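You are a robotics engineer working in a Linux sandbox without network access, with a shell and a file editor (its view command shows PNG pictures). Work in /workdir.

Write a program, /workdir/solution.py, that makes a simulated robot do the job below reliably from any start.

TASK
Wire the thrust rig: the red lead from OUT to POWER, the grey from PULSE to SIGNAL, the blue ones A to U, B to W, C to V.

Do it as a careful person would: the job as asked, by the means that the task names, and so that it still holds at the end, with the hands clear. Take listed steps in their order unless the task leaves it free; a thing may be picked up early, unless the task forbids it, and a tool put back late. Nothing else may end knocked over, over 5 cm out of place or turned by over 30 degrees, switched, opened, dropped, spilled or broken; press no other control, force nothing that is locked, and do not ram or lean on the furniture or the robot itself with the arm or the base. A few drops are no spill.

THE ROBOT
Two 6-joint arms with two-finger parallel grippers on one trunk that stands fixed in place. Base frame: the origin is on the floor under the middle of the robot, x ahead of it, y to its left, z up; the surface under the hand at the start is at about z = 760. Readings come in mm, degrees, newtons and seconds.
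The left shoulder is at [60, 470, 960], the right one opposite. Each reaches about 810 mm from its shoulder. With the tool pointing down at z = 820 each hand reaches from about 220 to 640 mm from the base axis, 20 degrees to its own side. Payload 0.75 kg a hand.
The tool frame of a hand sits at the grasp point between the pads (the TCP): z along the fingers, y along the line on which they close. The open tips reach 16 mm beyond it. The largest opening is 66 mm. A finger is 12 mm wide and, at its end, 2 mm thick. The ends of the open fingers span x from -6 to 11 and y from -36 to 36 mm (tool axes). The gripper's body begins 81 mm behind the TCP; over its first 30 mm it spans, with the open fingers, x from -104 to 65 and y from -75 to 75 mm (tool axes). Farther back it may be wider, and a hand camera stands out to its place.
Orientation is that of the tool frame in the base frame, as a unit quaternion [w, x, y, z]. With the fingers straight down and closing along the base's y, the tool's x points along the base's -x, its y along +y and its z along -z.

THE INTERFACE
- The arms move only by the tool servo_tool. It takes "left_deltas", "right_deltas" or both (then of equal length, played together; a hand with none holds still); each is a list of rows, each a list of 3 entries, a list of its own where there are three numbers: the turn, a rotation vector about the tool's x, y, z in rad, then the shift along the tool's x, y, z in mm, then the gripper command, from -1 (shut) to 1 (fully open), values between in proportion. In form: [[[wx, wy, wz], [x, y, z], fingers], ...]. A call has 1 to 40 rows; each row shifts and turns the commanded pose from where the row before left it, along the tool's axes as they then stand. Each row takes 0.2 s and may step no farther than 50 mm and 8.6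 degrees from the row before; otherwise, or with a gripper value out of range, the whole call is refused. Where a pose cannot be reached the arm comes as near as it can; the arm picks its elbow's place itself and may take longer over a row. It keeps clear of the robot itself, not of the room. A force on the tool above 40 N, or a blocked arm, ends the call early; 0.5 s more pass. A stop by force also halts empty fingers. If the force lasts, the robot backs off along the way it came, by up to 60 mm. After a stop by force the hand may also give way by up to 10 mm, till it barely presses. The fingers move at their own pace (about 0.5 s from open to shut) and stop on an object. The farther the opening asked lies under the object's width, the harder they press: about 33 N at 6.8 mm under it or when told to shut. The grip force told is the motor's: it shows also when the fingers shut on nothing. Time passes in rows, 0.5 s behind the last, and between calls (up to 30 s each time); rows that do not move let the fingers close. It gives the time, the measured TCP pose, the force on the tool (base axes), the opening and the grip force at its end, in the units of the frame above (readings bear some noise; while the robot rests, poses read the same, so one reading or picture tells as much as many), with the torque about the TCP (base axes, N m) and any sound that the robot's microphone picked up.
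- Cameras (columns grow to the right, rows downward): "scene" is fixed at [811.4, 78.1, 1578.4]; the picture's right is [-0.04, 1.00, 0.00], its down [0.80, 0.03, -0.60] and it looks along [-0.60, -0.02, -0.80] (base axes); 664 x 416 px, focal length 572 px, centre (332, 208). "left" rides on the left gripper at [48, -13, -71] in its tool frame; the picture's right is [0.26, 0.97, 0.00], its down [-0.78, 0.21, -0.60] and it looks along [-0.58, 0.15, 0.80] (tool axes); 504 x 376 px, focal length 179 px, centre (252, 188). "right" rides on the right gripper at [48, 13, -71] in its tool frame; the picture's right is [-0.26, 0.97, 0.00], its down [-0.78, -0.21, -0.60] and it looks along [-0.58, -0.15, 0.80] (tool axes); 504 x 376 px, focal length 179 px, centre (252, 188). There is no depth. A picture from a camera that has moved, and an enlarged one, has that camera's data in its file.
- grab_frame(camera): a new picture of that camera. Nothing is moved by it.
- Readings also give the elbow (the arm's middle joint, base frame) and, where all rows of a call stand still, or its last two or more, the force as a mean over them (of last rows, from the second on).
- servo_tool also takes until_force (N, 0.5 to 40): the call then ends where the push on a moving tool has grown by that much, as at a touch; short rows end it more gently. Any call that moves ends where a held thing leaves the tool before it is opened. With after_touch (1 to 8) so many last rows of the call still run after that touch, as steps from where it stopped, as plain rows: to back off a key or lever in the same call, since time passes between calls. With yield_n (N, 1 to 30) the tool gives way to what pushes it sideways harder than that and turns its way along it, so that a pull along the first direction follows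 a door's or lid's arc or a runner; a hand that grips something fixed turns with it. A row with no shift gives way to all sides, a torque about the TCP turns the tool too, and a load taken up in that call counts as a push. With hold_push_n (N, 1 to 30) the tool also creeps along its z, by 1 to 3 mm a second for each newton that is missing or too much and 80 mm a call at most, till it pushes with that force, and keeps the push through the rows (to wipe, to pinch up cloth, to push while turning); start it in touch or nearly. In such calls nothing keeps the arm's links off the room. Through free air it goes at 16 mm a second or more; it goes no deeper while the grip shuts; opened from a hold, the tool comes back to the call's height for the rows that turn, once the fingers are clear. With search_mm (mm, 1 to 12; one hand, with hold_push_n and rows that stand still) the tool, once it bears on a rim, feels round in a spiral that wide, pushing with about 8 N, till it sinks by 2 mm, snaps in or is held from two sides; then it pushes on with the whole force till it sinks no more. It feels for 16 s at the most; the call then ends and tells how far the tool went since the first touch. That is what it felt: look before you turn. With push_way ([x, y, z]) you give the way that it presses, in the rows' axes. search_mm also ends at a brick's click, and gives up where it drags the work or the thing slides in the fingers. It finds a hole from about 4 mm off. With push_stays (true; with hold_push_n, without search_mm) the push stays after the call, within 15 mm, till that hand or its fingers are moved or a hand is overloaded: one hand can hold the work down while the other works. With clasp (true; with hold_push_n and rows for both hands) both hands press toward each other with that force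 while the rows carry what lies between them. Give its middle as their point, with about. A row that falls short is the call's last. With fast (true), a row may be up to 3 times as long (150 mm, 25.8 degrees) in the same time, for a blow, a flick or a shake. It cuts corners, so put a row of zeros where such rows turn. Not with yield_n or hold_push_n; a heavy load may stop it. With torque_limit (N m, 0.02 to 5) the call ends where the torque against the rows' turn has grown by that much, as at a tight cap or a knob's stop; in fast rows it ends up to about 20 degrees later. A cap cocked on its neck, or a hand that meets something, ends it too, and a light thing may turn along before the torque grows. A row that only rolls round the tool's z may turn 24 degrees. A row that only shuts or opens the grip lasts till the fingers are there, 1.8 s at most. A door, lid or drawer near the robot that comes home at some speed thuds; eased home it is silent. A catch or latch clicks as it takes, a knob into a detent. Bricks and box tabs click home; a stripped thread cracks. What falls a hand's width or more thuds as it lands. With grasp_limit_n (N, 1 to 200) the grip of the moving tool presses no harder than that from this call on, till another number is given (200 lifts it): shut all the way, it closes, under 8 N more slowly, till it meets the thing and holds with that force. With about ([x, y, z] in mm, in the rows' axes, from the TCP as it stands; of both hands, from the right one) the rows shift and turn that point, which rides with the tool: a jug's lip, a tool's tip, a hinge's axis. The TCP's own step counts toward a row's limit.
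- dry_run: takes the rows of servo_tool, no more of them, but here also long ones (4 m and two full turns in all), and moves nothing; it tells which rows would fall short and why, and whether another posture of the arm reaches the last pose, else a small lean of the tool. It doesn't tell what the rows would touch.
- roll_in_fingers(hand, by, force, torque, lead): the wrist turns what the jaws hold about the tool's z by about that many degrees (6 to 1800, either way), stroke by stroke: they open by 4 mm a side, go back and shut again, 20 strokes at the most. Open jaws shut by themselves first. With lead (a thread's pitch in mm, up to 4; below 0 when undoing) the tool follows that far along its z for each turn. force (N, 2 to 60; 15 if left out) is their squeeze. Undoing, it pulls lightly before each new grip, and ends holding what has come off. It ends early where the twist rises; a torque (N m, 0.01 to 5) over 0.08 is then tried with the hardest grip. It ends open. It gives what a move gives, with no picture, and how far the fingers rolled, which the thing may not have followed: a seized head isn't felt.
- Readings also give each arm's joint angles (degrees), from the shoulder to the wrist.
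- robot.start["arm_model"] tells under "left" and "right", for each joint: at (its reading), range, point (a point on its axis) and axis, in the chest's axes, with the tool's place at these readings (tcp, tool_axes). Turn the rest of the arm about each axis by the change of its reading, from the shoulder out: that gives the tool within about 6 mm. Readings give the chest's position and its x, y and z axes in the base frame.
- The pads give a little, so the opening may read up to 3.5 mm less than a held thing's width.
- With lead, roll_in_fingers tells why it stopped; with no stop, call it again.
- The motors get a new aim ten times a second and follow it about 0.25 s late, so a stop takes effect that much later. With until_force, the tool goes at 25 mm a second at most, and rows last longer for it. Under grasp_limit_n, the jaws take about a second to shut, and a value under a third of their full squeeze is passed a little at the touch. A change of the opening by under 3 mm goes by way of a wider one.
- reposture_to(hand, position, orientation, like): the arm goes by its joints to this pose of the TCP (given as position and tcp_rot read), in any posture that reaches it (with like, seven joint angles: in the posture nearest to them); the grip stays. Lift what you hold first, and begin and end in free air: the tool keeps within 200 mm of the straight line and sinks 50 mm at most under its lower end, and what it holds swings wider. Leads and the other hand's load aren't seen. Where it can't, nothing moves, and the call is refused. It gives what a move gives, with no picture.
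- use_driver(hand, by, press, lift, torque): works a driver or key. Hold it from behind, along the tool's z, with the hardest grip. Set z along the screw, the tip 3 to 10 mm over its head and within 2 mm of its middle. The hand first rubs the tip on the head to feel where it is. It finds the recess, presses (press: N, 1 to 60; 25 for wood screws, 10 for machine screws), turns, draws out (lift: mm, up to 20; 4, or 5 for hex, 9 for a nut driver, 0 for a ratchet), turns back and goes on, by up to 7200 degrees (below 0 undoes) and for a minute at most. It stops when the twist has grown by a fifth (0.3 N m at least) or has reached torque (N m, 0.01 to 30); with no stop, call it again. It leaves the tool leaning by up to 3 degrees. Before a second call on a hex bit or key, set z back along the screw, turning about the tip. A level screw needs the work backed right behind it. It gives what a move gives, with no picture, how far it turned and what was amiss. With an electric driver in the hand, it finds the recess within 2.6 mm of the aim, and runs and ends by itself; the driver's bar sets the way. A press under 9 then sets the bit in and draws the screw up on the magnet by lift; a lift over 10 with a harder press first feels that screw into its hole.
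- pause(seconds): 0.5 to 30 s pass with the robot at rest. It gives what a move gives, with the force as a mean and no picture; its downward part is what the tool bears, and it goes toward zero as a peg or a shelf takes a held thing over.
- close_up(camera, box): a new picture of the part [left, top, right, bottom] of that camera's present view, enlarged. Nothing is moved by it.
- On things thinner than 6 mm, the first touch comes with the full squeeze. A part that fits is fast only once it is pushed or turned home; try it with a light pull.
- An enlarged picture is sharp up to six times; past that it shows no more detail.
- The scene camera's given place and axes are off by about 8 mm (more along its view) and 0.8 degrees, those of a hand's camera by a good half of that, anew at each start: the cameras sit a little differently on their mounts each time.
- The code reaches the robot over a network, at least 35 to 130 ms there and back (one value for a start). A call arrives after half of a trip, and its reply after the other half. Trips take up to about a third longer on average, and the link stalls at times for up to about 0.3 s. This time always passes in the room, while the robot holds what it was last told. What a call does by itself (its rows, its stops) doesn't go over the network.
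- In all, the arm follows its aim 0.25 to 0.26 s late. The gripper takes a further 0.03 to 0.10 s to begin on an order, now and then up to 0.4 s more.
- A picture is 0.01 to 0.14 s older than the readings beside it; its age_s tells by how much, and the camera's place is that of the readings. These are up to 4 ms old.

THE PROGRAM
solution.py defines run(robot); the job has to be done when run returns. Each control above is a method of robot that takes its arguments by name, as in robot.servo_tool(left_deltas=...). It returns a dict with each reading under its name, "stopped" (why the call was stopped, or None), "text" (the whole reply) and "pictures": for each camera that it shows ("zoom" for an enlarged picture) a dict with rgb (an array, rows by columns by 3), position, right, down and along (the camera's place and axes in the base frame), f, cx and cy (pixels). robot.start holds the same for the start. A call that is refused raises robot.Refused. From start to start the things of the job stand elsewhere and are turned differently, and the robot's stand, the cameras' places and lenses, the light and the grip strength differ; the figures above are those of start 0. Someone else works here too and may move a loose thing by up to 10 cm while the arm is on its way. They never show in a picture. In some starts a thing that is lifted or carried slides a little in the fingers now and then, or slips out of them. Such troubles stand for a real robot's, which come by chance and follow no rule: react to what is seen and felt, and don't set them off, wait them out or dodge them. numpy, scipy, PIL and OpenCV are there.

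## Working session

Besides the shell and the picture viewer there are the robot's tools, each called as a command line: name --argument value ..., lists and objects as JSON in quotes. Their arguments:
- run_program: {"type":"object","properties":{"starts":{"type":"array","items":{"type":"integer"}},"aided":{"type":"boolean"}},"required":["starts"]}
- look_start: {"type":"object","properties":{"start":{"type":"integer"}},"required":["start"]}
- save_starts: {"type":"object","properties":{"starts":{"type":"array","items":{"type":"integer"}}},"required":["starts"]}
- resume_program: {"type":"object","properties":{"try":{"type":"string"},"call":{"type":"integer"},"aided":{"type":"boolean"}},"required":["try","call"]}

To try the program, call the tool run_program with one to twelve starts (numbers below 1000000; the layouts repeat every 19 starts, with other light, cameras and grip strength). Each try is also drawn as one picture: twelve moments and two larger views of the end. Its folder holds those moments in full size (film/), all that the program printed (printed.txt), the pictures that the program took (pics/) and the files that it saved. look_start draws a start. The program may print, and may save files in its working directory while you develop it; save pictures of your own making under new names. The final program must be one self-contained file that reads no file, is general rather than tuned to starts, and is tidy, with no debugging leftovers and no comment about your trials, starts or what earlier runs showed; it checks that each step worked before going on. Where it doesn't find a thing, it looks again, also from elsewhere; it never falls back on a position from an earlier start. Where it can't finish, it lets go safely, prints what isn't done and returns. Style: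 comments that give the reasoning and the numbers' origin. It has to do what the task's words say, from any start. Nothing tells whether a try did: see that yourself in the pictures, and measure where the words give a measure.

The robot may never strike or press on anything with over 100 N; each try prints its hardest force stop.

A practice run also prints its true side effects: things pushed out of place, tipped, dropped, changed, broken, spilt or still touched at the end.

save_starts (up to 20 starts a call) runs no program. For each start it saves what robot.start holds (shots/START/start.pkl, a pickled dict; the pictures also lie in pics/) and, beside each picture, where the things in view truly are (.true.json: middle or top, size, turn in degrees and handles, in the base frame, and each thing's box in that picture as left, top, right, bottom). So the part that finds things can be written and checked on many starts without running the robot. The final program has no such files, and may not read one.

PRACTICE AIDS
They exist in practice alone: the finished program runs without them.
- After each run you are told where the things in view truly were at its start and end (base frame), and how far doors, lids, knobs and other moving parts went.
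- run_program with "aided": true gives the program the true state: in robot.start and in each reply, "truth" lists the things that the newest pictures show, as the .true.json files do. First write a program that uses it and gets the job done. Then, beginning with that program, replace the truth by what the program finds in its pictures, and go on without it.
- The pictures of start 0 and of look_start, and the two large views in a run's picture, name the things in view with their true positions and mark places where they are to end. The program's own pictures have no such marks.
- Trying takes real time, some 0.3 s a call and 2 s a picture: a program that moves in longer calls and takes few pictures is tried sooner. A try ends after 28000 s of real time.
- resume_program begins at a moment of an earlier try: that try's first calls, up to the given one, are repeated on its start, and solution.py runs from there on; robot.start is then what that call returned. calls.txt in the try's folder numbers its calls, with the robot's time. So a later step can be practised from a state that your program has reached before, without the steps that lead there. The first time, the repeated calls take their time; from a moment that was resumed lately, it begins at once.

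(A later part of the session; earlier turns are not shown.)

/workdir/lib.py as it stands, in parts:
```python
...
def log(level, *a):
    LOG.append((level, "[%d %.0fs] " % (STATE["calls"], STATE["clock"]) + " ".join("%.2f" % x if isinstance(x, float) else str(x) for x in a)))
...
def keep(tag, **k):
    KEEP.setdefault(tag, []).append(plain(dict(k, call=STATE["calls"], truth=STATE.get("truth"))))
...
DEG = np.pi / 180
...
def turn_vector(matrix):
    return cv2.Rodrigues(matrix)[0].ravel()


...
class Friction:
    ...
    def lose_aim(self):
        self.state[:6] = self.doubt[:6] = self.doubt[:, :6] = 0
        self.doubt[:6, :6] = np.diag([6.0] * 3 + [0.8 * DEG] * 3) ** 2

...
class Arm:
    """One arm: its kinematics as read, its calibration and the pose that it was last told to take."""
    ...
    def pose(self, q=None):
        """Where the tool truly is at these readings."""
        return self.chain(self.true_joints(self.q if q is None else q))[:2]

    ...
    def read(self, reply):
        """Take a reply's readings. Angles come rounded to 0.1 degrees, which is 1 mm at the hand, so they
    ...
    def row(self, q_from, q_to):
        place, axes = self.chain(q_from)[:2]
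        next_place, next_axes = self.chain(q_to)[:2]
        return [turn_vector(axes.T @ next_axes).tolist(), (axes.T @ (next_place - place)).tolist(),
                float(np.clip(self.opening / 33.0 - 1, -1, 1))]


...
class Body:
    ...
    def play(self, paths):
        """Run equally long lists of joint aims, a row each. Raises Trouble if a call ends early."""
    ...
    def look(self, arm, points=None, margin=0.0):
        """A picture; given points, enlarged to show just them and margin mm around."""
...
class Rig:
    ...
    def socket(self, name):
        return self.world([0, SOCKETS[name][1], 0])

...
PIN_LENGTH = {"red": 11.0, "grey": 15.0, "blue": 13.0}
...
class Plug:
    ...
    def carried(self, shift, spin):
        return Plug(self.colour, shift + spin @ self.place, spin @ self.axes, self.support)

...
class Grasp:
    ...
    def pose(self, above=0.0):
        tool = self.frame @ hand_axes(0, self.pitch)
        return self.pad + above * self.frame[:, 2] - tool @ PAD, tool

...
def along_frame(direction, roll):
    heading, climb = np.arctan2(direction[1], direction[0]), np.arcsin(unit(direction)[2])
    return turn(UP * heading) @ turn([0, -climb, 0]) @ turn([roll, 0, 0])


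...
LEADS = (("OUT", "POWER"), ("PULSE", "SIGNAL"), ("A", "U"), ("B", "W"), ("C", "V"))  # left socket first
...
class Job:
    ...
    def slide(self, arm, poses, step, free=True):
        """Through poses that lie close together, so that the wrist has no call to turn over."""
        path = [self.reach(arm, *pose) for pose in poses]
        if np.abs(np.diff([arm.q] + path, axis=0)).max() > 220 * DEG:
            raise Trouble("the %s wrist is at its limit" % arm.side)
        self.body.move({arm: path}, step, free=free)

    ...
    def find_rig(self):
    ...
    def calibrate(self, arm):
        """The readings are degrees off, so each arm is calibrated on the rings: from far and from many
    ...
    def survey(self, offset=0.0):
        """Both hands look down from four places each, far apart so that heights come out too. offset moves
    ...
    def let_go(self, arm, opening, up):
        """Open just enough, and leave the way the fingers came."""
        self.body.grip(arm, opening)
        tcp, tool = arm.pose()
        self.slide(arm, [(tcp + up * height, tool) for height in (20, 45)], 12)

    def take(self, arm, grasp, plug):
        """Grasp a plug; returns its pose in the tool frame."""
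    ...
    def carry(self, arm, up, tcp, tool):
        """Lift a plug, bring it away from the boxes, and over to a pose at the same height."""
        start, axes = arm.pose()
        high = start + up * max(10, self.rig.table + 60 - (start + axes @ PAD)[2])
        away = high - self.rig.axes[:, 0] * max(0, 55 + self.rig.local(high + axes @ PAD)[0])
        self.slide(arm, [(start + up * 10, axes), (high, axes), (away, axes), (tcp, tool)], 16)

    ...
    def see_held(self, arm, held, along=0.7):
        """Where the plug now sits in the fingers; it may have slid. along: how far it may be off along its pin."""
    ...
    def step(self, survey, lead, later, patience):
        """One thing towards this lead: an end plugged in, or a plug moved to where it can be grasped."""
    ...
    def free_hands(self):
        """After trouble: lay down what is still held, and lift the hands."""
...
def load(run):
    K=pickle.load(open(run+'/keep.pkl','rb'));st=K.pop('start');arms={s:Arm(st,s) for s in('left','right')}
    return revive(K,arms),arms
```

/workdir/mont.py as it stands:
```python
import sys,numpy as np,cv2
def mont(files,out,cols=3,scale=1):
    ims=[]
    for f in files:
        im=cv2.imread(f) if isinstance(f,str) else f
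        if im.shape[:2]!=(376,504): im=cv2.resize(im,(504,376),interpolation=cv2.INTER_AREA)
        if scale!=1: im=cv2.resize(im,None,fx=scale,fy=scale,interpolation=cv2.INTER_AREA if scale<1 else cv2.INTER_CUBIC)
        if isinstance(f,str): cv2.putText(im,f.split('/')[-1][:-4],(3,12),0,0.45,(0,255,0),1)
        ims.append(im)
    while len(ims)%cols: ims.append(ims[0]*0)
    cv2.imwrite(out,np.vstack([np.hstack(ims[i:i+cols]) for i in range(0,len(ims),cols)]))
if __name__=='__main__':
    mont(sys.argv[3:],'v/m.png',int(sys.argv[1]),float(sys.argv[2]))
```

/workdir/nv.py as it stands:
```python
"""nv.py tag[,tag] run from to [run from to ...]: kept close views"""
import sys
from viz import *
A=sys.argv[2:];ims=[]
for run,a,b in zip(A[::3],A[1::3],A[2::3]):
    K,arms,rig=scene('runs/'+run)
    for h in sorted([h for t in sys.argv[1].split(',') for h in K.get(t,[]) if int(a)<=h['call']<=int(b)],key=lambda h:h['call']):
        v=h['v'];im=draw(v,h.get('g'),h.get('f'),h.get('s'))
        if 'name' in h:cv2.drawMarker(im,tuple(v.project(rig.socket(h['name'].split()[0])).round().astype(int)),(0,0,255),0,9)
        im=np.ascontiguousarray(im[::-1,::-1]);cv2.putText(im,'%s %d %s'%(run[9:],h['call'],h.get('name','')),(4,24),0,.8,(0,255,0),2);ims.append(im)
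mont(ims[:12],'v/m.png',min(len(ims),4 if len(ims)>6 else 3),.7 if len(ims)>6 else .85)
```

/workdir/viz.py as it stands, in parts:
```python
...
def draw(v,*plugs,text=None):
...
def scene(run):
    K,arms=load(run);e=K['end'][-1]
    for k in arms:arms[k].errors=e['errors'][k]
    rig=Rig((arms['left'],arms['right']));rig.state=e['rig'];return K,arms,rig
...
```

View /workdir/start0/pics/000_scene.png

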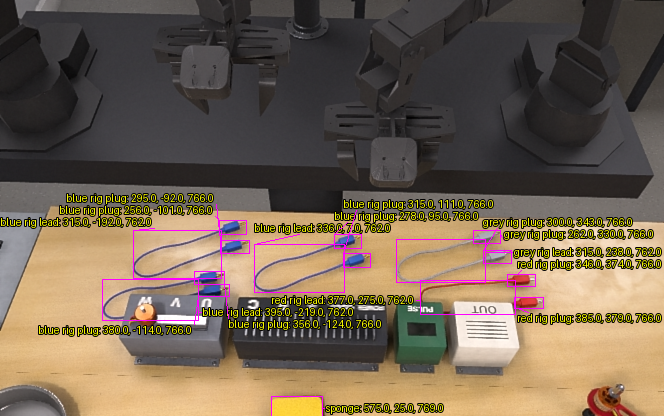

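```bash
cd /workdir && ls shots | head -40 && ls shots/0 shots/0/pics && python3 -c "
import json
d=json.load(open('shots/0/pics/000_scene.true.json'))
print(json.dumps(d)[:3000])
"; ls runs | tail -20; ls runs/012_start1
```

```text
0
1
10
11
12
13
14
15
16
17
18
2
3
4
5
6
7
8
9
shots/0:
pics
start.pkl

shots/0/pics:
000_left.json
000_left.png
000_left.true.json
000_right.json
000_right.png
000_right.true.json
000_scene.json
000_scene.png
000_scene.true.json
{"time_s": 0.0, "things": [{"name": "red rig lead", "centre": [377.0, 275.0, 762.0], "corners": [[399.0, 217.0, 762.0], [388.0, 353.0, 766.0], [348.0, 349.0, 766.0], [370.0, 211.0, 762.0]], "top_z": 766.0, "box": [420, 280, 515, 314]}, {"name": "red rig plug", "centre": [346.0, 374.0, 766.0], "size": [13.0, 13.0, 36.0], "yaw": 116.0, "tilt": 90, "foot_top_z": [760.0, 773.0], "box": [507, 274, 535, 286]}, {"name": "red rig plug", "centre": [385.0, 379.0, 766.0], "size": [13.0, 13.0, 36.0], "yaw": 84.0, "tilt": 90, "foot_top_z": [760.0, 773.0], "box": [514, 297, 543, 308]}, {"name": "grey rig lead", "centre": [315.0, 238.0, 762.0], "corners": [[350.0, 186.0, 762.0], [309.0, 317.0, 766.0], [271.0, 304.0, 766.0], [326.0, 174.0, 762.0]], "top_z": 766.0, "box": [396, 239, 485, 282]}, {"name": "grey rig plug", "centre": [262.0, 330.0, 766.0], "size": [13.0, 13.0, 40.0], "yaw": 94.0, "tilt": 90, "foot_top_z": [760.0, 773.0], "box": [473, 230, 500, 243]}, {"name": "grey rig plug", "centre": [300.0, 343.0, 766.0], "size": [13.0, 13.0, 40.0], "yaw": 121.0, "tilt": 90, "foot_top_z": [760.0, 773.0], "box": [483, 250, 511, 263]}, {"name": "blue rig lead", "centre": [336.0, 7.0, 762.0], "corners": [[373.0, -46.0, 762.0], [325.0, 86.0, 766.0], [288.0, 71.0, 766.0], [352.0, -55.0, 762.0]], "top_z": 766.0, "box": [254, 244, 344, 292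]}, {"name": "blue rig plug", "centre": [278.0, 95.0, 766.0], "size": [13.0, 13.0, 38.0], "yaw": 97.0, "tilt": 90, "foot_top_z": [760.0, 773.0], "box": [334, 234, 361, 248]}, {"name": "blue rig plug", "centre": [315.0, 111.0, 766.0], "size": [13.0, 13.0, 38.0], "yaw": 125.0, "tilt": 90, "foot_top_z": [760.0, 773.0], "box": [343, 253, 370, 267]}, {"name": "blue rig lead", "centre": [395.0, -219.0, 762.0], "corners": [[428.0, -274.0, 762.0], [386.0, -140.0, 766.0], [362.0, -150.0, 766.0], [406.0, -283.0, 762.0]], "top_z": 766.0, "box": [102, 279, 198, 320]}, {"name": "blue rig plug", "centre": [356.0, -124.0, 766.0], "size": [13.0, 13.0, 38.0], "yaw": 82.0, "tilt": 90, "foot_top_z": [760.0, 773.0], "box": [194, 271, 224, 284]}, {"name": "blue rig plug", "centre": [380.0, -114.0, 766.0], "size": [13.0, 13.0, 38.0], "yaw": 126.0, "tilt": 90, "foot_top_z": [760.0, 773.0], "box": [198, 284, 229, 296]}, {"name": "blue rig lead", "centre": [315.0, -192.0, 762.0], "corners": [[355.0, -240.0, 762.0], [304.0, -117.0, 766.0], [267.0, -125.0, 766.0], [329.0, -254.0, 762.0]], "top_z": 766.0, "box": [133, 230, 221, 278]}, {"name": "blue rig plug", "centre": [256.0, -101.0, 766.0], "size": [13.0, 13.0, 38.0], "yaw": 105.0, "tilt": 90, "foot_top_z": [760.0, 773.0], "box": [219, 220, 246, 234]}, {"name": "blue rig plug", "centre": [295.0, -92.0, 766.0], "size": [13.0, 13.0, 38.0], "yaw": -155.0, "tilt": 90, "foot_top_z": [760.0, 773.0], "box": [220, 240, 249, 253]}, {"name": "sponge", "centre": [575.0, 25.0, 769.0], "corners": [[602.0, -6.0, 767.0], [598.0, 59.0, 767.0], [548.0, 55.0, 776.0], [552.0, -9.0, 767.0]], "top_z": 778.0, "box": [271, 396, 322, 
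008_start14
008_start3
008_start6
008_start8
009_start7
010_start1
011_start0
011_start1
011_start2
011_start3
011_start4
011_start5
011_start6
011_start7
011_start8
011_start9
012_start0
012_start1
012_start16
012_start7
calls.txt
film
film.png
keep.pkl
log.txt
pics
printed.txt
solution.py
```

```bash
cd /workdir && cat > /tmp/lay.py <<'E'
import cv2,numpy as np,json
ims=[]
for s in range(19):
    im=cv2.imread(f'shots/{s}/pics/000_scene.png');c=json.load(open(f'shots/{s}/pics/000_scene.json'))
    if s==0:print(c.keys())
    R=np.array([c['right'],c['down'],c['along']]);p=np.array(c['position'])
    x,y=np.meshgrid(np.arange(620,170,-2.),np.arange(620,-620,-2.),indexing='ij')
    P=(np.stack([x,y,x*0+762],-1)-p)@R.T
    uv=(P[...,:2]/P[...,2:]*c['f']+[c['cx'],c['cy']]).astype(np.float32)
    o=cv2.remap(im,uv,None,cv2.INTER_LINEAR);cv2.putText(o,str(s),(4,20),0,.7,(0,255,0),2)
    for yy in range(-600,601,100):cv2.line(o,((620-yy)//2,218),((620-yy)//2,225),(0,255,0),1)
    ims.append(o)
ims+= [ims[0]*0]*2
cv2.imwrite('v/m.png',np.vstack([np.hstack(ims[i:i+3]) for i in range(0,21,3)]))
E
python3 /tmp/lay.py
```

```text
dict_keys(['position', 'right', 'down', 'along', 'f', 'cx', 'cy', 'age_s'])
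```

View /workdir/v/m.png

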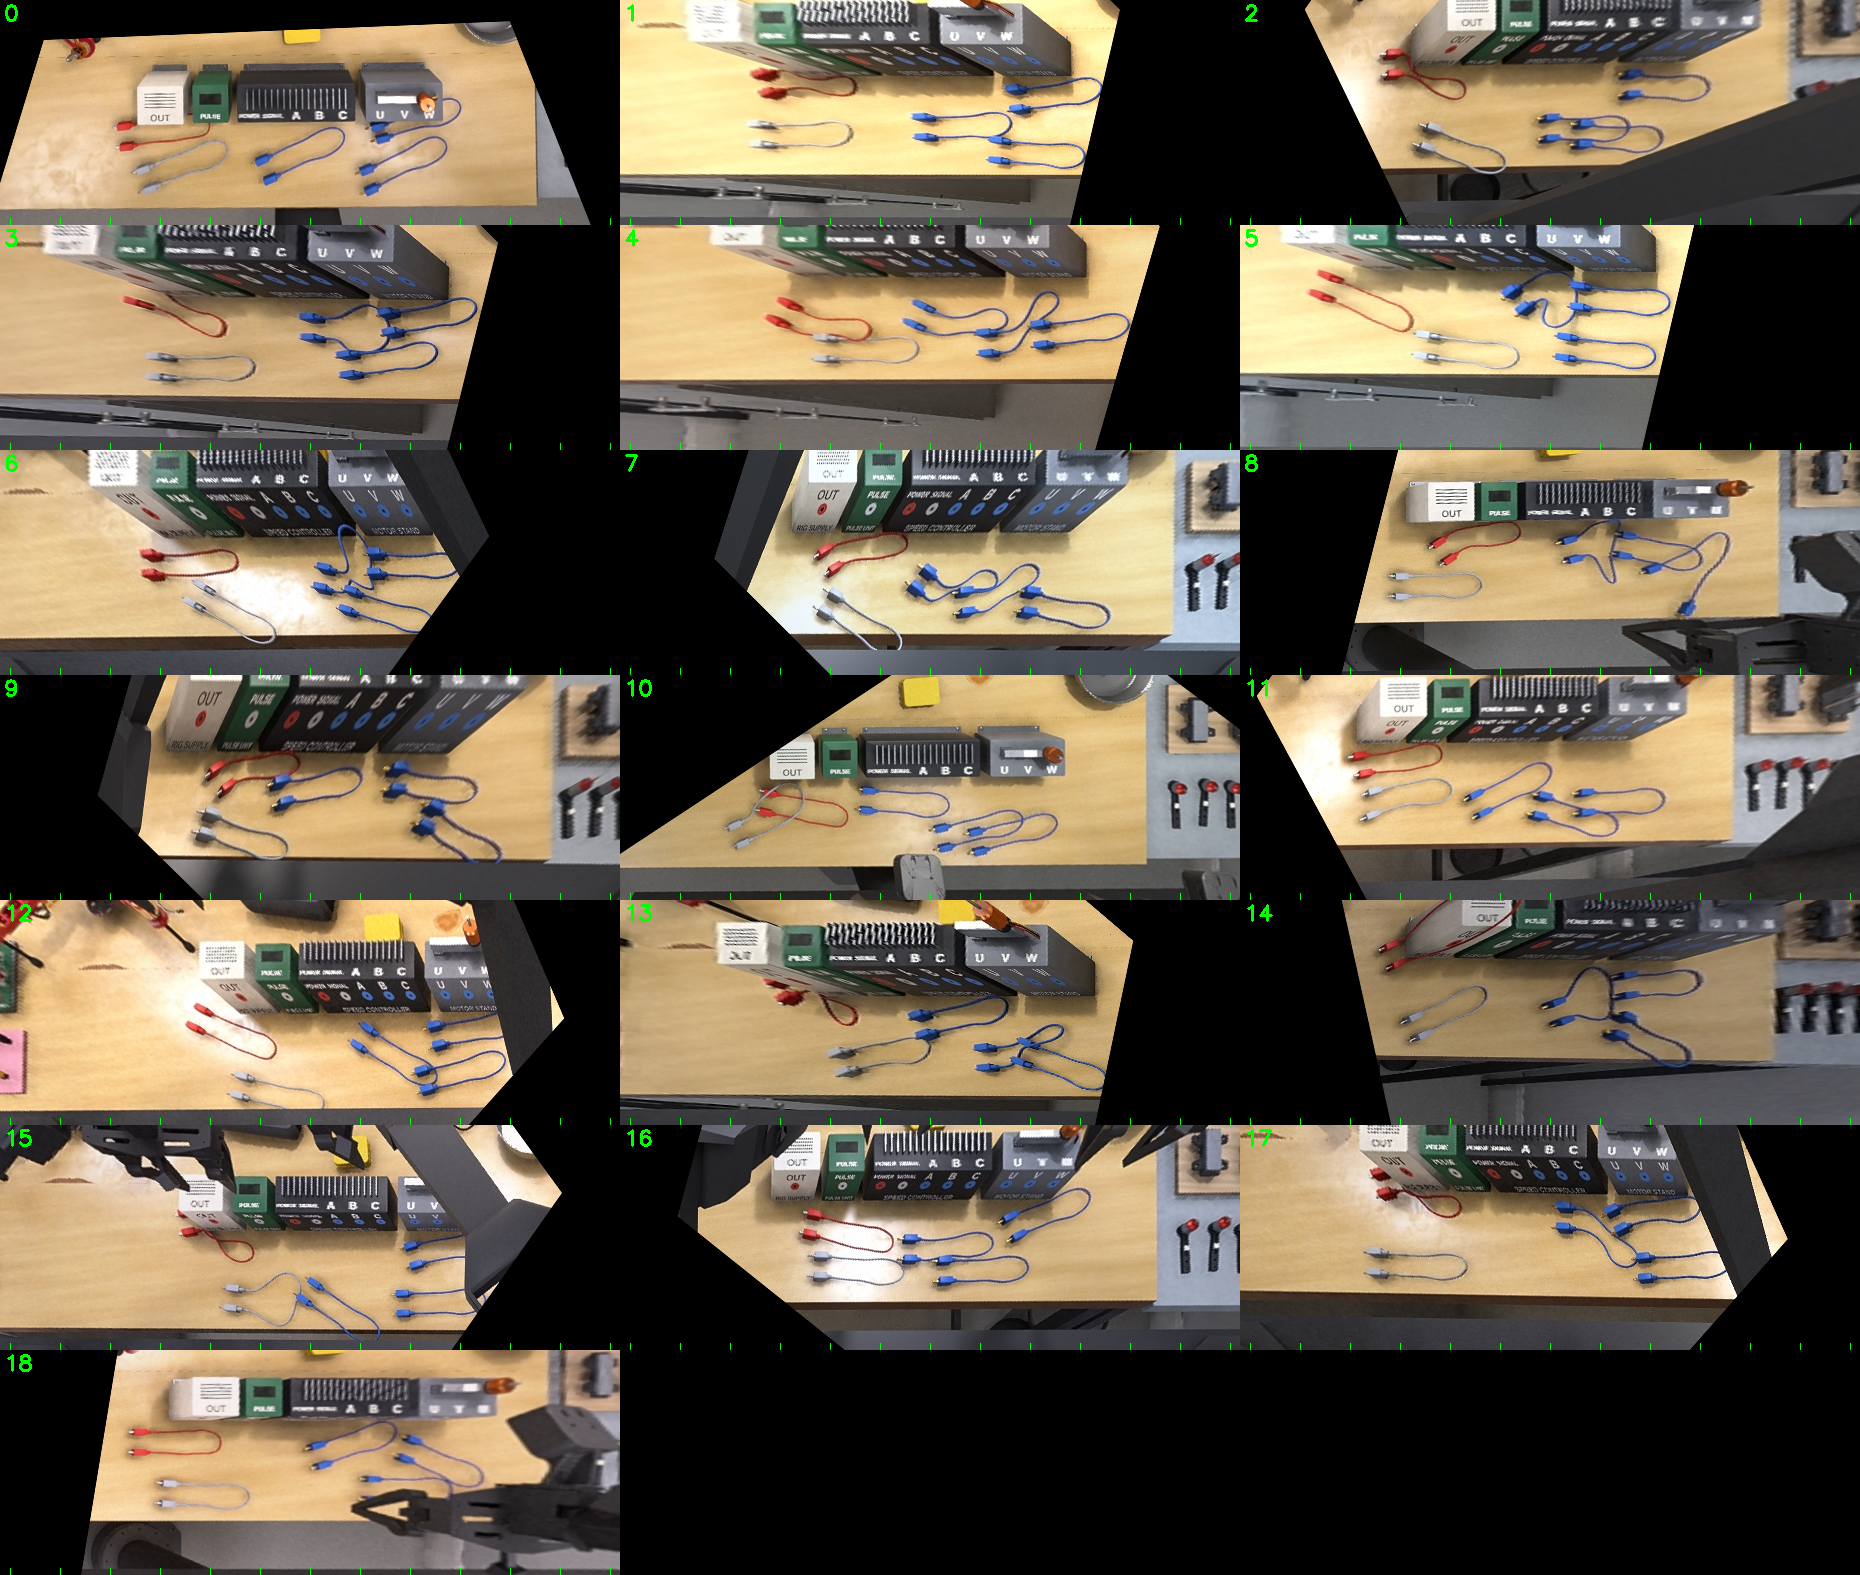

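```bash
cd /workdir && python3 - <<'E'
import pickle,numpy as np
from lib import *
for s in range(19):
    st=pickle.load(open(f'shots/{s}/start.pkl','rb'))
    out=[]
    for side in('left','right'):
        a=Arm(st,side);R=Rotation.from_quat(np.roll(st[side+'_tcp_rot'],-1)).as_matrix()
        out+=[a.tcp-np.array(st[side+'_position']),turn_vector(a.tool@R.T)/DEG]
    print(s,st['chest position'],st['chest axes'][0],*out)
print(st['arm_model']['left'])
E
grep calibrated runs/012_start*/log.txt | cut -c1-330
```

```text
0 [0.1, -0.0, 960.1] [1.0, -0.0002, 0.0] [0.1 0.1 0. ] [ 0.01 -0.08  0.03] [0.1 0.2 0. ] [-0.06 -0.07 -0.04]
1 [0.1, 0.1, 959.8] [1.0, -0.0002, 0.0] [-0.1  0.1 -0.1] [-0.01 -0.02 -0.03] [ 0.2  0.2 -0.1] [-0.07  0.04  0.03]
2 [0.2, 0.0, 960.0] [1.0, 0.0, 0.0] [ 0.1 -0.1 -0.1] [0.06 0.04 0.05] [0.2 0.1 0. ] [ 0.07  0.09 -0.04]
3 [-0.0, -0.2, 960.1] [1.0, -0.0002, 0.0] [0.1 0.  0.2] [ 0.04  0.02 -0.03] [-0.1  0.1  0.1] [-0.03 -0.   -0.05]
4 [0.1, -0.0, 960.0] [1.0, -0.0002, 0.0] [0.1 0.  0. ] [ 0.03 -0.02 -0.01] [ 0.1  0.  -0.1] [-0.    0.07 -0.03]
5 [0.0, 0.1, 959.9] [1.0, -0.0002, 0.0] [ 0.1  0.3 -0.3] [ 0.09  0.06 -0.04] [0.  0.3 0. ] [-0.   -0.01  0.  ]
6 [0.0, 0.1, 960.0] [1.0, 0.0, 0.0] [ 0.  -0.1  0. ] [-0.01  0.09 -0.03] [-0.1  0.1  0. ] [-0.04 -0.04 -0.02]
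7 [-0.0, 0.1, 959.9] [1.0, -0.0002, 0.0] [ 0.1  0.1 -0.2] [ 0.06 -0.03  0.04] [ 0.   0.1 -0.1] [0.   0.   0.03]
8 [-0.1, 0.0, 960.0] [1.0, 0.0, 0.0] [-0.1 -0.1  0. ] [-0.03 -0.02 -0.04] [-0.1 -0.1 -0.2] [ 0.02 -0.05  0.02]
9 [-0.0, -0.1, 960.0] [1.0, 0.0, 0.0] [ 0.  -0.2 -0.1] [ 0.01  0.03 -0.03] [-0.1 -0.2 -0.1] [-0.03 -0.07  0.02]
10 [-0.0, -0.0, 960.1] [1.0, 0.0, 0.0] [-0.1  0.1  0.1] [ 0.05 -0.02 -0.05] [0.1 0.  0.1] [ 0.02 -0.09  0.05]
11 [-0.2, -0.2, 960.0] [1.0, -0.0002, 0.0] [-0.3 -0.2  0.1] [-0.07  0.03  0.07] [-0.3 -0.1  0. ] [0.02 0.02 0.01]
12 [0.0, -0.1, 960.0] [1.0, -0.0002, 0.0] [ 0.  -0.1  0.1] [-0.01 -0.09 -0.03] [ 0.1 -0.1  0.2] [ 0.03 -0.04 -0.03]
13 [0.0, -0.1, 960.1] [1.0, -0.0002, 0.0] [-0.1 -0.1  0.1] [ 0.05 -0.05 -0.03] [0. 0. 0.] [ 0.06 -0.02  0.03]
14 [-0.0, -0.0, 960.0] [1.0, -0.0002, 0.0] [-0.1  0.1 -0.1] [ 0.06 -0.02 -0.01] [-0.1 -0.2  0. ] [0.03 0.07 0.06]
15 [-0.0, 0.1, 960.0] [1.0, -0.0002, 0.0] [-0.1  0.1  0. ] [0.01 0.09 0.09] [0.2 0.2 0.2] [-0.03 -0.05  0.03]
16 [-0.1, -0.1, 960.2] [1.0, 0.0, 0.0] [-0.1  0.1  0.2] [-0.05  0.02  0.03] [-0.2 -0.1  0.4] [ 0.02  0.01 -0.06]
17 [-0.1, -0.1, 960.0] [1.0, 0.0, 0.0] [-0.  0.  0.] [0.08 0.12 0.03] [-0.2  0.  -0.1] [-0.07 -0.06  0.03]
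18 [0.2, -0.1, 959.9] [1.0, 0.0, 0.0] [ 0.3 -0.1  0. ] [ 0.09  0.03 -0.05] [ 0.2 -0.2 -0.3] [ 0.06 -0.02 -0.03]
{'at': [51.27, 13.9, 0.0, 82.86, -0.01, 83.94, 51.18], 'range': [[-175.0, 175.0], [-104.0, 70.0], [0.0, 0.0], [2.0, 178.0], [-175.0, 175.0], [-105.0, 126.0], [-175.0, 175.0]], 'point': [[60.0, 470.0, -48.1], [60.0, 470.0, 0.0], [60.0, 470.0, 0.0], [141.2, 368.7, 276.9], [265.5, 213.7, 253.4], [327.6, 136.3, 241.6], [326.8, 137.3, 136.9]], 'axis': [[0.0, 0.0, -1.0], [0.7801, 0.6256, 0.0], [0.0, 0.0, 0.0], [0.7801, 0.6256, 0.0], [-0.6213, 0.7747, 0.1176], [0.7802, 0.6256, 0.0002], [0.0074, -0.0096, 0.9999]], 'slides': [False, False, False, False, False, False, False], 'tcp': [326.2, 138.2, 41.9], 'tool_axes': [[-1.0, 0.0008, 0.0066], [0.0008, 1.0, 0.0096], [-0.0066, 0.0096, -0.9999]]}
runs/012_start0/log.txt:0 [30 41s] calibrated [425.65  45.93 795.97   0.01] [-5.43  4.   -0.04] [0.32 0.23 0.05 0.06 0.15 0.07 0.03 0.07 0.21 0.17 0.13 0.1  0.13 0.18]
runs/012_start0/log.txt:0 [57 79s] calibrated [423.14  42.23 795.05   0.01] [ 8.24  2.13 -6.98] [0.37 0.28 0.07 0.09 0.26 0.16 0.13 0.16 0.3  0.11 0.17 0.19 0.3  0.35 0.1  0.15 0.18 0.17 0.15 0.15 0.23 0.07 0.17 0.09 0.39 0.5 ]
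runs/012_start1/log.txt:0 [30 42s] calibrated [482.35  -5.4  794.91   0.  ] [-0.19  2.41  2.19] [0.32 0.29 0.24 0.14 0.23 0.23 0.25 0.28 0.01 0.22 0.26 0.18 0.51 0.7 ]
runs/012_start1/log.txt:0 [57 80s] calibrated [470.75 -16.16 792.97  -0.02] [ 4.13 -7.65  0.57] [0.41 0.29 0.23 0.16 0.18 0.28 0.14 0.35 0.06 0.25 0.29 0.11 0.42 0.53 0.12 0.1  0.46 0.34 0.41 0.36 0.12 0.3  0.13 0.13 1.07 1.  ]
runs/012_start16/log.txt:0 [30 42s] calibrated [474.42  35.62 794.02  -0.01] [-4.28  0.31  8.7 ] [0.3  0.19 0.09 0.31 0.38 0.31 0.31 0.29 0.15 0.22 0.03 0.16 1.   0.86]
runs/012_start16/log.txt:0 [57 80s] calibrated [475.48  38.14 793.93  -0.  ] [-5.12 -1.27 -0.55] [0.38 0.3  0.1  0.42 0.38 0.35 0.42 0.28 0.14 0.23 0.04 0.33 0.64 0.48 0.06 0.29 0.42 0.13 0.23 0.1  0.42 0.19 0.12 0.12 0.73 0.64]
runs/012_start7/log.txt:0 [30 42s] calibrated [473.72  -7.95 796.31   0.01] [-4.68 -3.54  3.13] [0.27 0.29 0.18 0.19 0.12 0.15 0.06 0.17 0.07 0.07 0.   0.1  0.19 0.22]
runs/012_start7/log.txt:0 [57 80s] calibrated [471.77  -9.55 795.77   0.  ] [ 2.95 -0.02 -9.47] [0.3  0.26 0.2  0.2  0.13 0.16 0.08 0.16 0.08 0.08 0.02 0.13 0.18 0.22 0.08 0.08 0.2  0.18 0.14 0.22 0.07 0.13 0.29 0.04 0.33 0.16]
```

```bash
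cd /workdir && grep -E "advance|held|SEATED|PLUG" runs/012_start1/log.txt | sed -E 's/  +/ /g; s/\[ /[/g' | cut -c1-150 | head -70
```

```text
0 [73 92s] PLUG OUT [-39.63 330.58 -28.5 ] cost 6.01 left pitch 15.00 open 26 pad [-13. -0. 0.7] lean 0.00 roll 0.00
1 [81 110s] held [-0.08 0.8 0.26] [-0.03 -0.82 0.38] 0.87 [0.39 0.96 0.25] [-0.01 -2.41 0.37] 0.91 12.20
1 [84 118s] held [0.7 -0.23 0.26] [0. -0.37 0.45] 0.86 [2.02 0.04 -0.06] [0.06 -3.74 0.28] 0.96 12.20
1 [86 121s] advance [-8. 0. 0.] 0.00 -> [-8.43 1.08 0.34] [-0.23 -0.12 0.14] [-12.9 7.8 1.4] 
1 [87 122s] advance [-3. 0. 0.] 0.00 -> [-2.94 -0.68 0.69] [-0.55 -0.36 0.5 ] [-14.3 7.5 1.4] 
1 [89 124s] advance [4. 0. 0.] 0.00 -> [3.1 -0.55 0.41] [-0.85 -0.45 1.1 ] [-16.5 8. 2.8] 
1 [90 126s] advance [8. 0. 0.] 0 -> [4.71 -0.64 0.22] [-1.03 -0.21 1.58] [-19.9 9.1 4.6] 
1 [91 128s] advance [11. 0. 0.] 8 -> [7.46 -0.82 -0.19] [-1.13 0.07 2.32] [-25.4 7.9 5.3] 
1 [92 130s] advance [11. 0. 0.] 14 -> [9.15 -0.7 0.8 ] [-1.54 0.14 2.8 ] [-21.9 1.9 -10.6] 
1 [93 133s] advance [11. 0. 0.] 20 -> [11.23 -0.65 2.14] [-1.72 0.11 2.63] [-29.5 3.3 -10.6] snap
1 [94 133s] held [-0.37 0.08 -1.35] [0.08 2.11 -1.09] 0.81 [-0.84 0.17 -5.07] [0. 9.1 -0.8] 0.97 12.00
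0 [94 133s] SEATED OUT 0 20
0 [113 149s] PLUG POWER [-21.45 301.19 -28.5 ] cost 4.67 left pitch 22.00 open 20 pad [-13. -0. 0.7] lean -11.91 roll 0.00
1 [121 166s] held [-0.15 0.33 -0.25] [0.15 0. -0.48] 0.70 [0.28 0.59 -0.4 ] [0.17 -0.97 -0.59] 0.66 12.80
1 [124 173s] held [0.45 -0.8 0.24] [0.22 -1.03 -0.37] 0.83 [2.21 -0.4 0.11] [0.33 -5.59 -0.58] 0.96 12.00
1 [126 176s] advance [-8. 0. 0.] 0.00 -> [-7.13 -0.42 0.43] [-0.71 -0.48 0.39] [-14.8 15.1 1.2] snap
1 [127 178s] advance [-3. 0. 0.] 0.00 -> [-3.57 -0.49 -0.07] [-0.93 -0.62 0.85] [-15.1 15.9 1.9] snap
1 [129 180s] advance [4. 0. 0.] 0.00 -> [3.12 -0.41 0.17] [-0.91 -0.71 1.56] [-16.6 17.1 1.7] snap
1 [130 181s] advance [8. 0. 0.] 0 -> [4.93 -0.95 0.01] [-0.82 -0.64 1.93] [-19.9 17.8 4.2] 
1 [131 184s] advance [11. 0. 0.] 8 -> [8.06 -1.03 0.07] [-1.03 -0.59 2.44] [-24.6 13.3 4.2] 
1 [132 187s] advance [11. 0. 0.] 14 -> [10.5 -0.83 1.53] [-1.15 -0.66 2.44] [-20.8 5.5 -7.8] 
1 [133 191s] advance [11. 0. 0.] 20 -> [11.71 -1.22 2.1 ] [-1.31 -0.64 2.35] [-20.4 -2.8 -6.4] snap
1 [134 191s] held [-0.68 -0.05 -1.6 ] [-0.08 2.67 -0.91] 0.90 [-1.64 -0.08 -3.08] [-0.02 7.65 -0.62] 0.94 12.00
0 [134 191s] SEATED POWER 0 20
0 [164 228s] TROUBLE the fingers closed to 0.0 mm, which is not a plug held squarely
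0 [205 278s] PLUG PULSE [-119.8 201.27 -28.5 ] cost 0.88 left pitch 15.00 open 26 pad [-13. -0. -2.] lean 0.00 roll 0.00
1 [213 294s] held [-0.49 -0.38 -0.5 ] [0.11 -0.3 -0.56] 0.62 [0.01 -0.13 -1.12] [0.12 -1.13 -0.48] 0.66 12.00
1 [216 300s] held [-0.31 -0.23 0.94] [0.04 -2.14 0.54] 0.59 [-0.74 -0.4 5.01] [0.12 -13.45 -0.1 ] 0.86 12.00
1 [218 303s] advance [-8. 0. 0.] 0.00 -> [-9.43 0.78 -0.16] [-0.23 -0.15 0.75] [-14. 10.7 2.9] snap
1 [219 305s] advance [-3. 0. 0.] 0.00 -> [-2.79 0.3 -1.02] [-0.58 -0.55 1.37] [-14.8 10.8 3.7] snap
1 [221 307s] advance [4. 0. 0.] 0.00 -> [-0.08 -0.95 -0.93] [-0.64 -0.47 1.93] [-22.6 14.4 3. ] snap
1 [223 308s] advance [-8. -0.95 -0.93] 0.00 -> [-7.24 -0.7 -5.79] [0.07 -0.04 1.39] [15.9 -11.9 -6.7] snap
1 [225 310s] held [0.36 -0.29 0.23] [0.16 -0.53 -0.17] 0.98 [0.86 -0.22 0.72] [0.19 -3.14 -0.35] 0.98 12.00
1 [227 313s] advance [-8. 0.2 0.4] 0.00 -> [-7.31 -1.11 1.02] [-0.46 -0.75 0.53] [-14.5 11.7 2.7] snap
1 [228 314s] advance [-3. 0.2 0.4] 0.00 -> [-2.95 0.92 0.27] [-0.56 -0.86 1.02] [-15.1 12.6 1.5] snap
1 [230 317s] advance [4. 0.2 0.4] 0.00 -> [0.12 0.3 -0.82] [-0.61 -0.82 1.44] [-21. 13.1 4.6] snap
1 [232 318s] advance [-8. 0.3 -0.82] 0.00 -> [-8.96 1.22 -0.99] [-0.14 -0.35 1.01] [16.2 -12.8 -5.5] snap
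1 [234 320s] held [0.2 0. 0.02] [0.15 -0.35 -0.19] 1.00 [0.52 0.05 0.4 ] [0.17 -2.41 -0.3 ] 0.98 12.00
1 [236 323s] advance [-8. 0. 0.8] 0.00 -> [-8.28 0.16 2.01] [-0.17 -0.45 0.15] [-15.5 11.5 3. ] snap
1 [237 324s] advance [-3. 0. 0.8] 0.00 -> [-3.03 1.37 0.75] [-0.25 -0.57 0.7 ] [-15.2 11.2 2.4] snap
1 [239 327s] advance [4. 0. 0.8] 0.00 -> [1.3 -0.58 0.81] [-0.55 -0.66 1.1 ] [-9.5 3.9 5.9] snap
1 [241 328s] advance [-8. -0.58 0.81] 0.00 -> [-8.39 -0.77 0.17] [-0.02 -0.15 0.33] [16.9 -13. -6.5] snap
1 [243 330s] held [0.26 0.1 0.3 ] [0.15 -0.59 -0.06] 0.98 [0.46 0.1 1. ] [0.16 -2.81 -0.2 ] 0.98 12.00
1 [245 333s] advance [-8. 0.6 0.8] 0.00 -> [-7.6 0.81 -0.31] [-0.17 -0.03 0.63] [-15.2 10.9 1.5] snap
1 [246 334s] advance [-3. 0.6 0.8] 0.00 -> [-3.47 1.24 -0.76] [-0.24 -0.14 0.75] [-15. 10.8 0.8] snap
1 [248 337s] advance [4. 0.6 0.8] 0.00 -> [0.78 0.1 1.29] [-0.49 -0.44 0.86] [-15.5 10.5 2.9] snap
1 [250 338s] advance [-8. 0.1 1.29] 0.00 -> [-9.01 0.15 0.44] [0.03 0.05 0.2 ] [17.1 -13.5 -5.3] snap
1 [252 340s] held [-0.5 -0.12 -0.29] [0.15 -0.22 -0.18] 0.96 [-0.29 -0.05 -0.04] [0.16 -1.89 -0.23] 0.93 12.00
1 [254 343s] advance [-8. 1. 0.2] 0.00 -> [-7.93 2.98 0.32] [0.02 -0.38 0.45] [-14.7 10.6 1.6] snap
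1 [255 345s] advance [-3. 1. 0.2] 0.00 -> [-4.19 1.64 0.08] [-0.12 -0.53 0.52] [-15.9 10.7 2.3] snap
1 [257 347s] advance [4. 1. 0.2] 0.00 -> [0.14 -0.31 -1.23] [-0.34 -0.68 0.82] [-21.4 13.5 2.4] snap
1 [259 348s] advance [-8. -0.31 -1.23] 0.00 -> [-9.5 -1.19 -2.34] [0.07 -0.18 0.08] [17.3 -13.7 -5.7] snap
1 [261 350s] held [0.41 0.07 0.23] [0.13 -0.48 -0.14] 1.00 [0.55 0.11 0.61] [0.14 -1.95 -0.19] 0.98 12.00
1 [263 353s] advance [-8. 1.2 0.4] 0.00 -> [-7.36 1.64 0.61] [-0.19 -0.58 0.44] [-16.1 12.1 1.6] snap
1 [264 355s] advance [-3. 1.2 0.4] 0.00 -> [-3.62 1.11 0.3 ] [-0.32 -0.75 0.55] [-14.7 9.4 1.9] snap
1 [266 357s] advance [4. 1.2 0.4] 0.00 -> [0.36 0.51 -1.05] [-0.43 -0.73 0.77] [-18.4 11.4 2.2] snap
1 [268 359s] advance [-8. 0.51 -1.05] 0.00 -> [-8.16 0.6 -2.03] [-0.02 -0.27 -0.01] [16.1 -12.1 -5.2] snap
1 [270 360s] held [-0.07 0.22 0.12] [0.14 -0.49 -0.13] 1.00 [-0.03 0.29 0.49] [0.14 -1.99 -0.12] 0.96 12.00
1 [272 363s] advance [-8. 1.2 0.8] 0.00 -> [-8.5 1.99 -0.11] [-0.12 -0.51 0.27] [-12.1 8.2 2.5] snap
1 [273 365s] advance [-3. 1.2 0.8] 0.00 -> [-3.19 1.76 0.57] [-0.34 -0.92 0.53] [-12.6 8.8 3.1] snap
1 [275 367s] advance [4. 1.2 0.8] 0.00 -> [0.73 1.07 -0.43] [-0.37 -0.82 1.1 ] [-20.8 13.2 4.7] snap
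1 [277 369s] advance [-8. 1.07 -0.43] 0.00 -> [-7.34 0.77 -0.54] [0. -0.38 0.61] [17.2 -12.3 -5.1] snap
0 [308 410s] TROUBLE the fingers closed to 13.3 mm, which is not a plug held squarely
1 [332 443s] held [0.39 1.21 -0. ] [-0.03 0.78 0.25] 0.55 [0.91 1.14 1.62] [-0.09 -1.92 0.12] 0.61 12.20
1 [333 446s] REPLY stopped in row 12 (left hand): the held thing left the tool; the commanded pose is now the measured one {'heard': 'pop', 'stopped i
0 [334 447s] TROUBLE a move ended early: stopped in row 12 (left hand): the held thing left the tool; the commanded pose is now the measured one
0 [410 529s] PLUG PULSE [-154.79 253.06 -28.5 ] cost 16.56 left pitch 31.00 open 20 pad [-13. -0. 0.7] lean 11.91 roll 0.00
1 [418 545s] held [0.22 0.07 0.6 ] [-0.03 -0.54 0.46] 0.31 [1.89 0.01 5.02] [-0.04 -8.08 0.3 ] 0.46 12.20
1 [421 550s] held [0.58 0.13 1.33] [0.01 -1.05 0.51] 0.60 [3.22 0.15 4.56] [0.02 -7.7 -0.04] 0.71 12.20
1 [423 553s] advance [-8. 0. 0.] 0.00 -> [-8.21 0.13 -0.51] [-0.17 -0.42 0.57] [-11. 9.8 3.9] snappop
```

```bash
cd /workdir && python3 nv.py near 012_start1 86 131 012_start1 219 241 012_start1 470 484 012_start7 0 140
```

```text
(no output)
```

View /workdir/v/m.png

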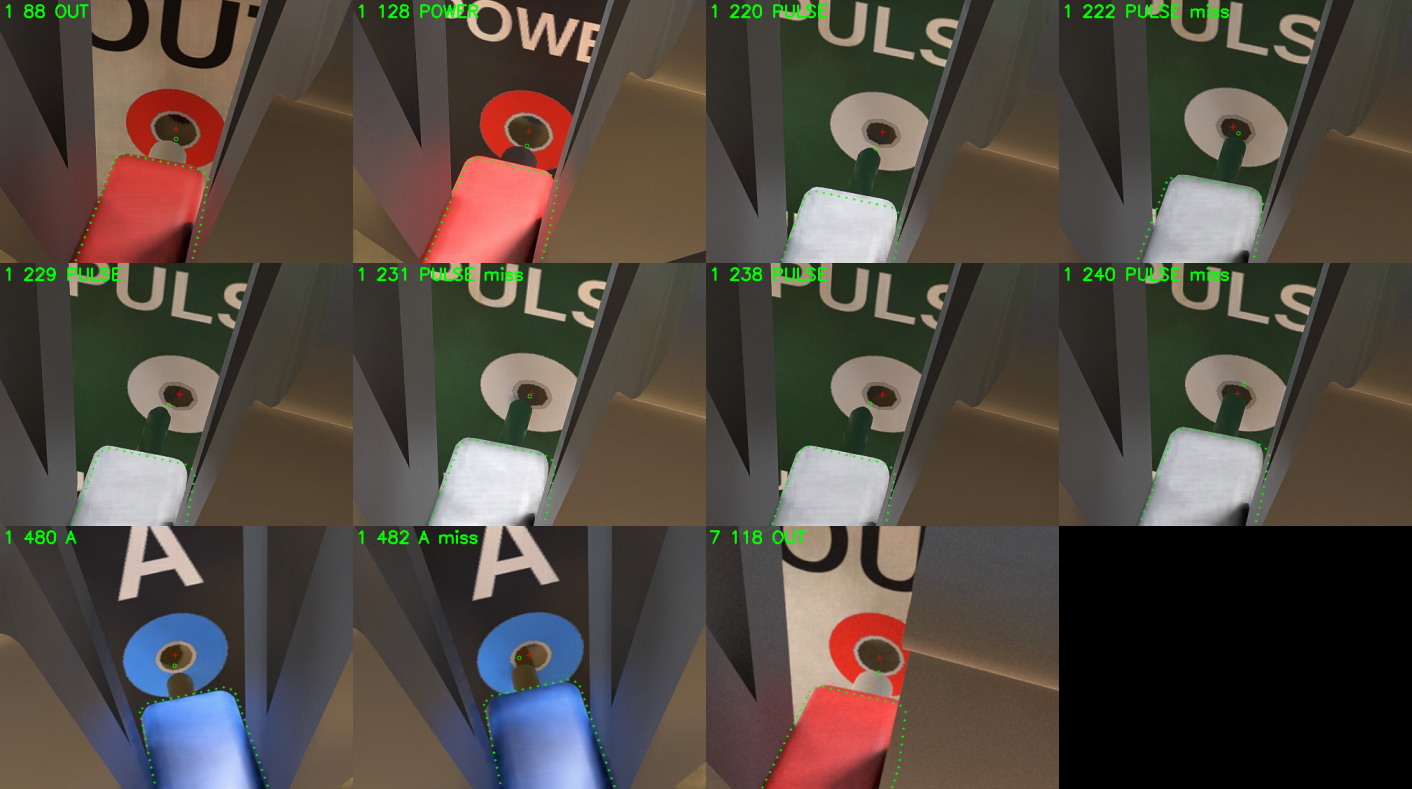

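```bash
cd /workdir && cat > /tmp/a.py <<'E'
import sys;sys.path.insert(0,'/workdir')
from viz import *
K,arms,rig=scene('runs/012_start1')
H={h['call']:h for t in('held','near') for h in K[t]}
ims=[]
for a,b in((225,229),(476,480)):
    h,n=H[a],H[b]
    for x,p in((h,h['f']),(n,n['g'])):
        v=x['v'];l=p.carried(-v.tool.T@v.tcp,v.tool.T);print(x['call'],l.place,l.tip,turn_vector(l.axes)/DEG,(v.place-p.place)@p.axes)
        ims.append(np.ascontiguousarray(draw(v,p)[::-1,::-1]))
mont(ims,'v/m.png',2,1.3)
E
python3 /tmp/a.py
```

```text
225 [-11.79  -0.39  16.66] [-26.78  -0.46  17.28] [   0.41 -177.62    0.37] [-62.94 -10.63  82.2 ]
229 [-11.54  -0.87  16.58] [-26.53  -0.94  17.19] [   0.44 -177.65    0.33] [-62.64 -10.2   82.15]
476 [-11.     0.22  16.16] [-23.84   0.21  18.19] [   0.13 -171.04    0.01] [-75.31   5.2   74.99]
480 [-11.26  -0.11  16.09] [-24.1   -0.12  18.12] [   0.09 -171.04   -0.03] [-75.55   5.53  74.88]
```

View /workdir/v/m.png

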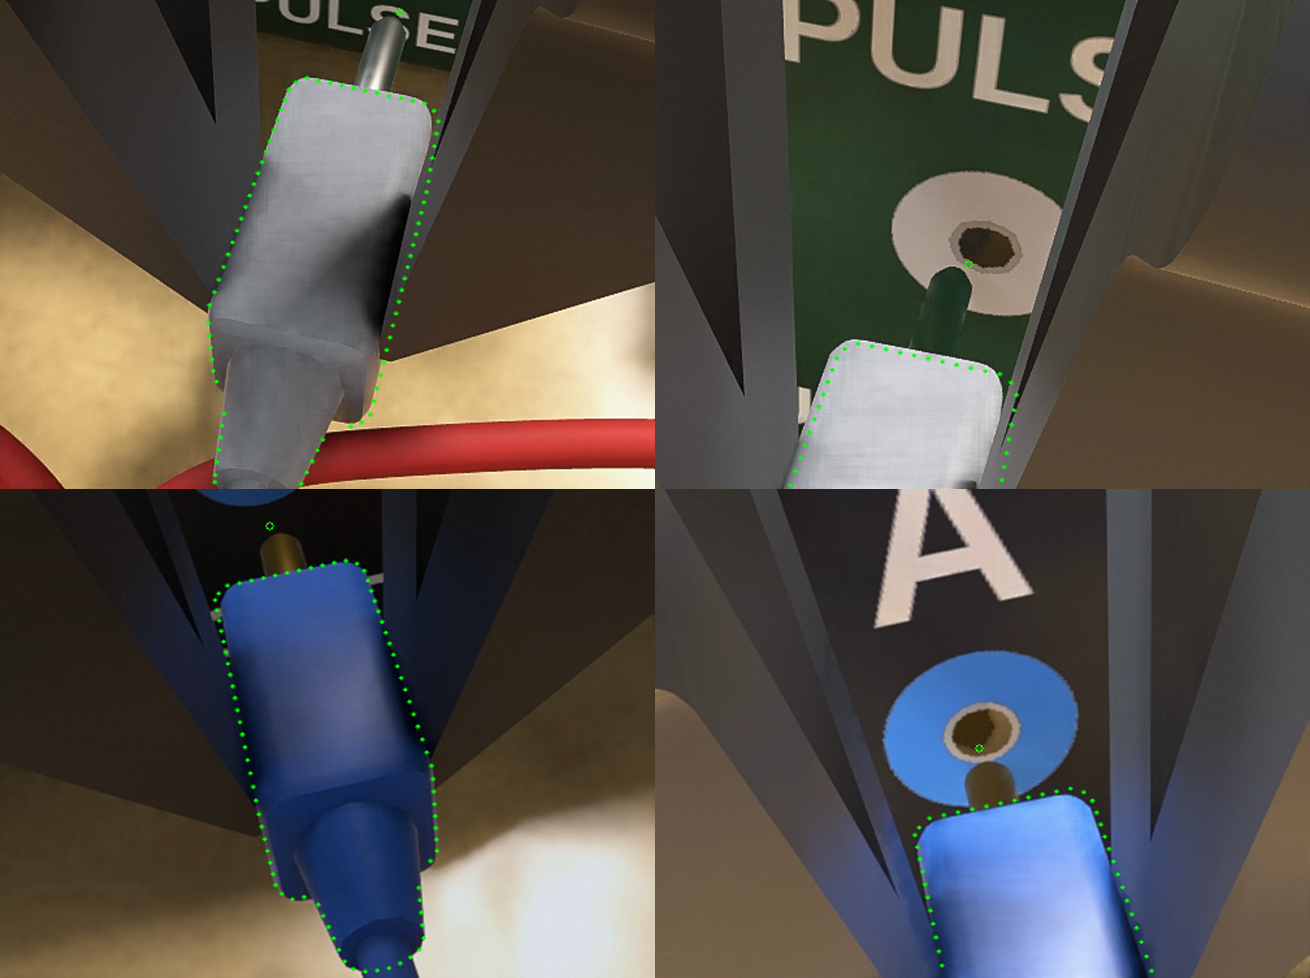

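```bash
cd /workdir && ls exp old; grep -l search_mm exp/* old/* runs/*/solution.py 2>/dev/null; sed -n '85,89p' runs/012_start1/calls.txt | cut -c1-600; grep -E "^\S+ \[(22[3-9]|230) " runs/012_start1/log.txt | sed -E 's/  +/ /g; s/\[ /[/g' | cut -c1-170
```

```text
exp:
cal.py
common.py
dims.py
e1.py
e2.py
e3.py
resid.py
surv.py

old:
ba.py
base.py
fitk.py
kin.py
ortho.py
85 119.2 s servo_tool
86 120.8 s servo_tool
87 122.3 s servo_tool
88 122.4 s close_up
89 124.4 s servo_tool
1 [223 308s] advance [-8. -0.95 -0.93] 0.00 -> [-7.24 -0.7 -5.79] [0.07 -0.04 1.39] [15.9 -11.9 -6.7] snap
2 [224 310s] moved 32 [0.61 1.42 -4.13] [-0.22 0.68 -0.35 0.12 0.25 0.08] [1 -1 1 1 -1 -1]
1 [225 310s] held [0.36 -0.29 0.23] [0.16 -0.53 -0.17] 0.98 [0.86 -0.22 0.72] [0.19 -3.14 -0.35] 0.98 12.00
2 [226 311s] moved 14 [0.73 0.02 -0.04] [-0.02 -0.11 0.22 -0.09 -0.46 0.14] [-1 1 -1 1 1 -1]
2 [227 313s] moved 11 [0.67 -1.26 0.55] [0.09 0.15 -0.4 -0.09 0.2 0.1 ] [-1 1 -1 0 0 0]
1 [227 313s] advance [-8. 0.2 0.4] 0.00 -> [-7.31 -1.11 1.02] [-0.46 -0.75 0.53] [-14.5 11.7 2.7] snap
2 [228 314s] moved 4 [0.05 0.66 -0.1 ] [-0.07 -0.03 0.07 0.01 0. -0. ] [-1 1 -1 0 0 0]
1 [228 314s] advance [-3. 0.2 0.4] 0.00 -> [-2.95 0.92 0.27] [-0.56 -0.86 1.02] [-15.1 12.6 1.5] snap
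1 [230 317s] advance [4. 0.2 0.4] 0.00 -> [0.12 0.3 -0.82] [-0.61 -0.82 1.44] [-21. 13.1 4.6] snap
```

```bash
cd /workdir && cat > exp/search.py <<'E'
OFFS = itertools.cycle([(1.8, 0), (0, -1.8), (-1.8, 0.5), (0, 1.8)])
def plug_in(self, plug, name, arm, grasp, roll):
    rig, body = self.rig, self.body
    axes, hole, pin = along_frame(rig.axes[:, 0], roll), rig.socket(name), PIN_LENGTH[plug.colour]
    held = self.take(arm, grasp, plug)
    def lined_up(tip):
        tool = axes @ held.axes.T
        return hole + rig.axes @ tip - tool @ held.tip, tool
    def tip_now():
        return (held.carried(*arm.pose()).tip - hole) @ rig.axes
    self.carry(arm, grasp.frame[:, 2], *lined_up([-30, 0, 25]))
    self.slide(arm, [lined_up([-24, 0, 3])], 12)
    held = self.see_held(arm, held)
    off = next(OFFS)
    self.slide(arm, [lined_up([-12, *off])], 5)
    self.slide(arm, [lined_up([-3, *off])], 3)
    log(0, "before", off, tip_now())
    for k in range(3):
        r = body.robot.pause(seconds=0.5); arm.read(r); log(0, "creep", tip_now())
    r = body.robot.grab_frame(camera=arm.side); log(0, "keys", [k for k in r if "left" not in k and "right" not in k], "left_joint angles" in r)
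    keep("near", v=body.look(arm, hole, 14), g=held.carried(*arm.pose()), name=name)
    way = (arm.pose()[1].T @ rig.axes[:, 0]).tolist()
    r = body.robot.servo_tool(**{arm.side + "_deltas": [arm.row(arm.q, arm.q)] * 10}, hold_push_n=18, search_mm=4, push_way=way)
    arm.read(r)
    log(0, "after", tip_now(), turn_vector(axes.T @ held.carried(*arm.pose()).axes) / DEG, arm.force, r["stopped"], {k: v for k, v in r.items() if not k.startswith(("left_", "right_", "chest")) and k not in ("text", "pictures", "stopped")})
    keep("near", v=body.look(arm, hole, 22), g=held.carried(*arm.pose()), name=name + " after")
    self.room.filled.add(name)
    arm.aim = arm.q.copy(); arm.friction.lose_aim()
    arm.opening = 22
    body.play({arm: [arm.aim] * 3})
    log(0, "opened", tip_now())
    self.let_go(arm, 21, axes[:, 2])
Job.plug_in = plug_in
def run(robot):
    job = Job(robot)
    job.find_rig()
    for arm in job.arms: job.calibrate(arm)
    for k, lead in enumerate(LEADS[:2]):
        for _ in range(2):
            try: job.step(job.survey(), lead, {"red": "OUT", "grey": "PULSE", "blue": "A"}, 1)
            except Trouble as t: log(0, t); job.free_hands()
E
python3 build.py exp/search.py
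```

```text
(no output)
```

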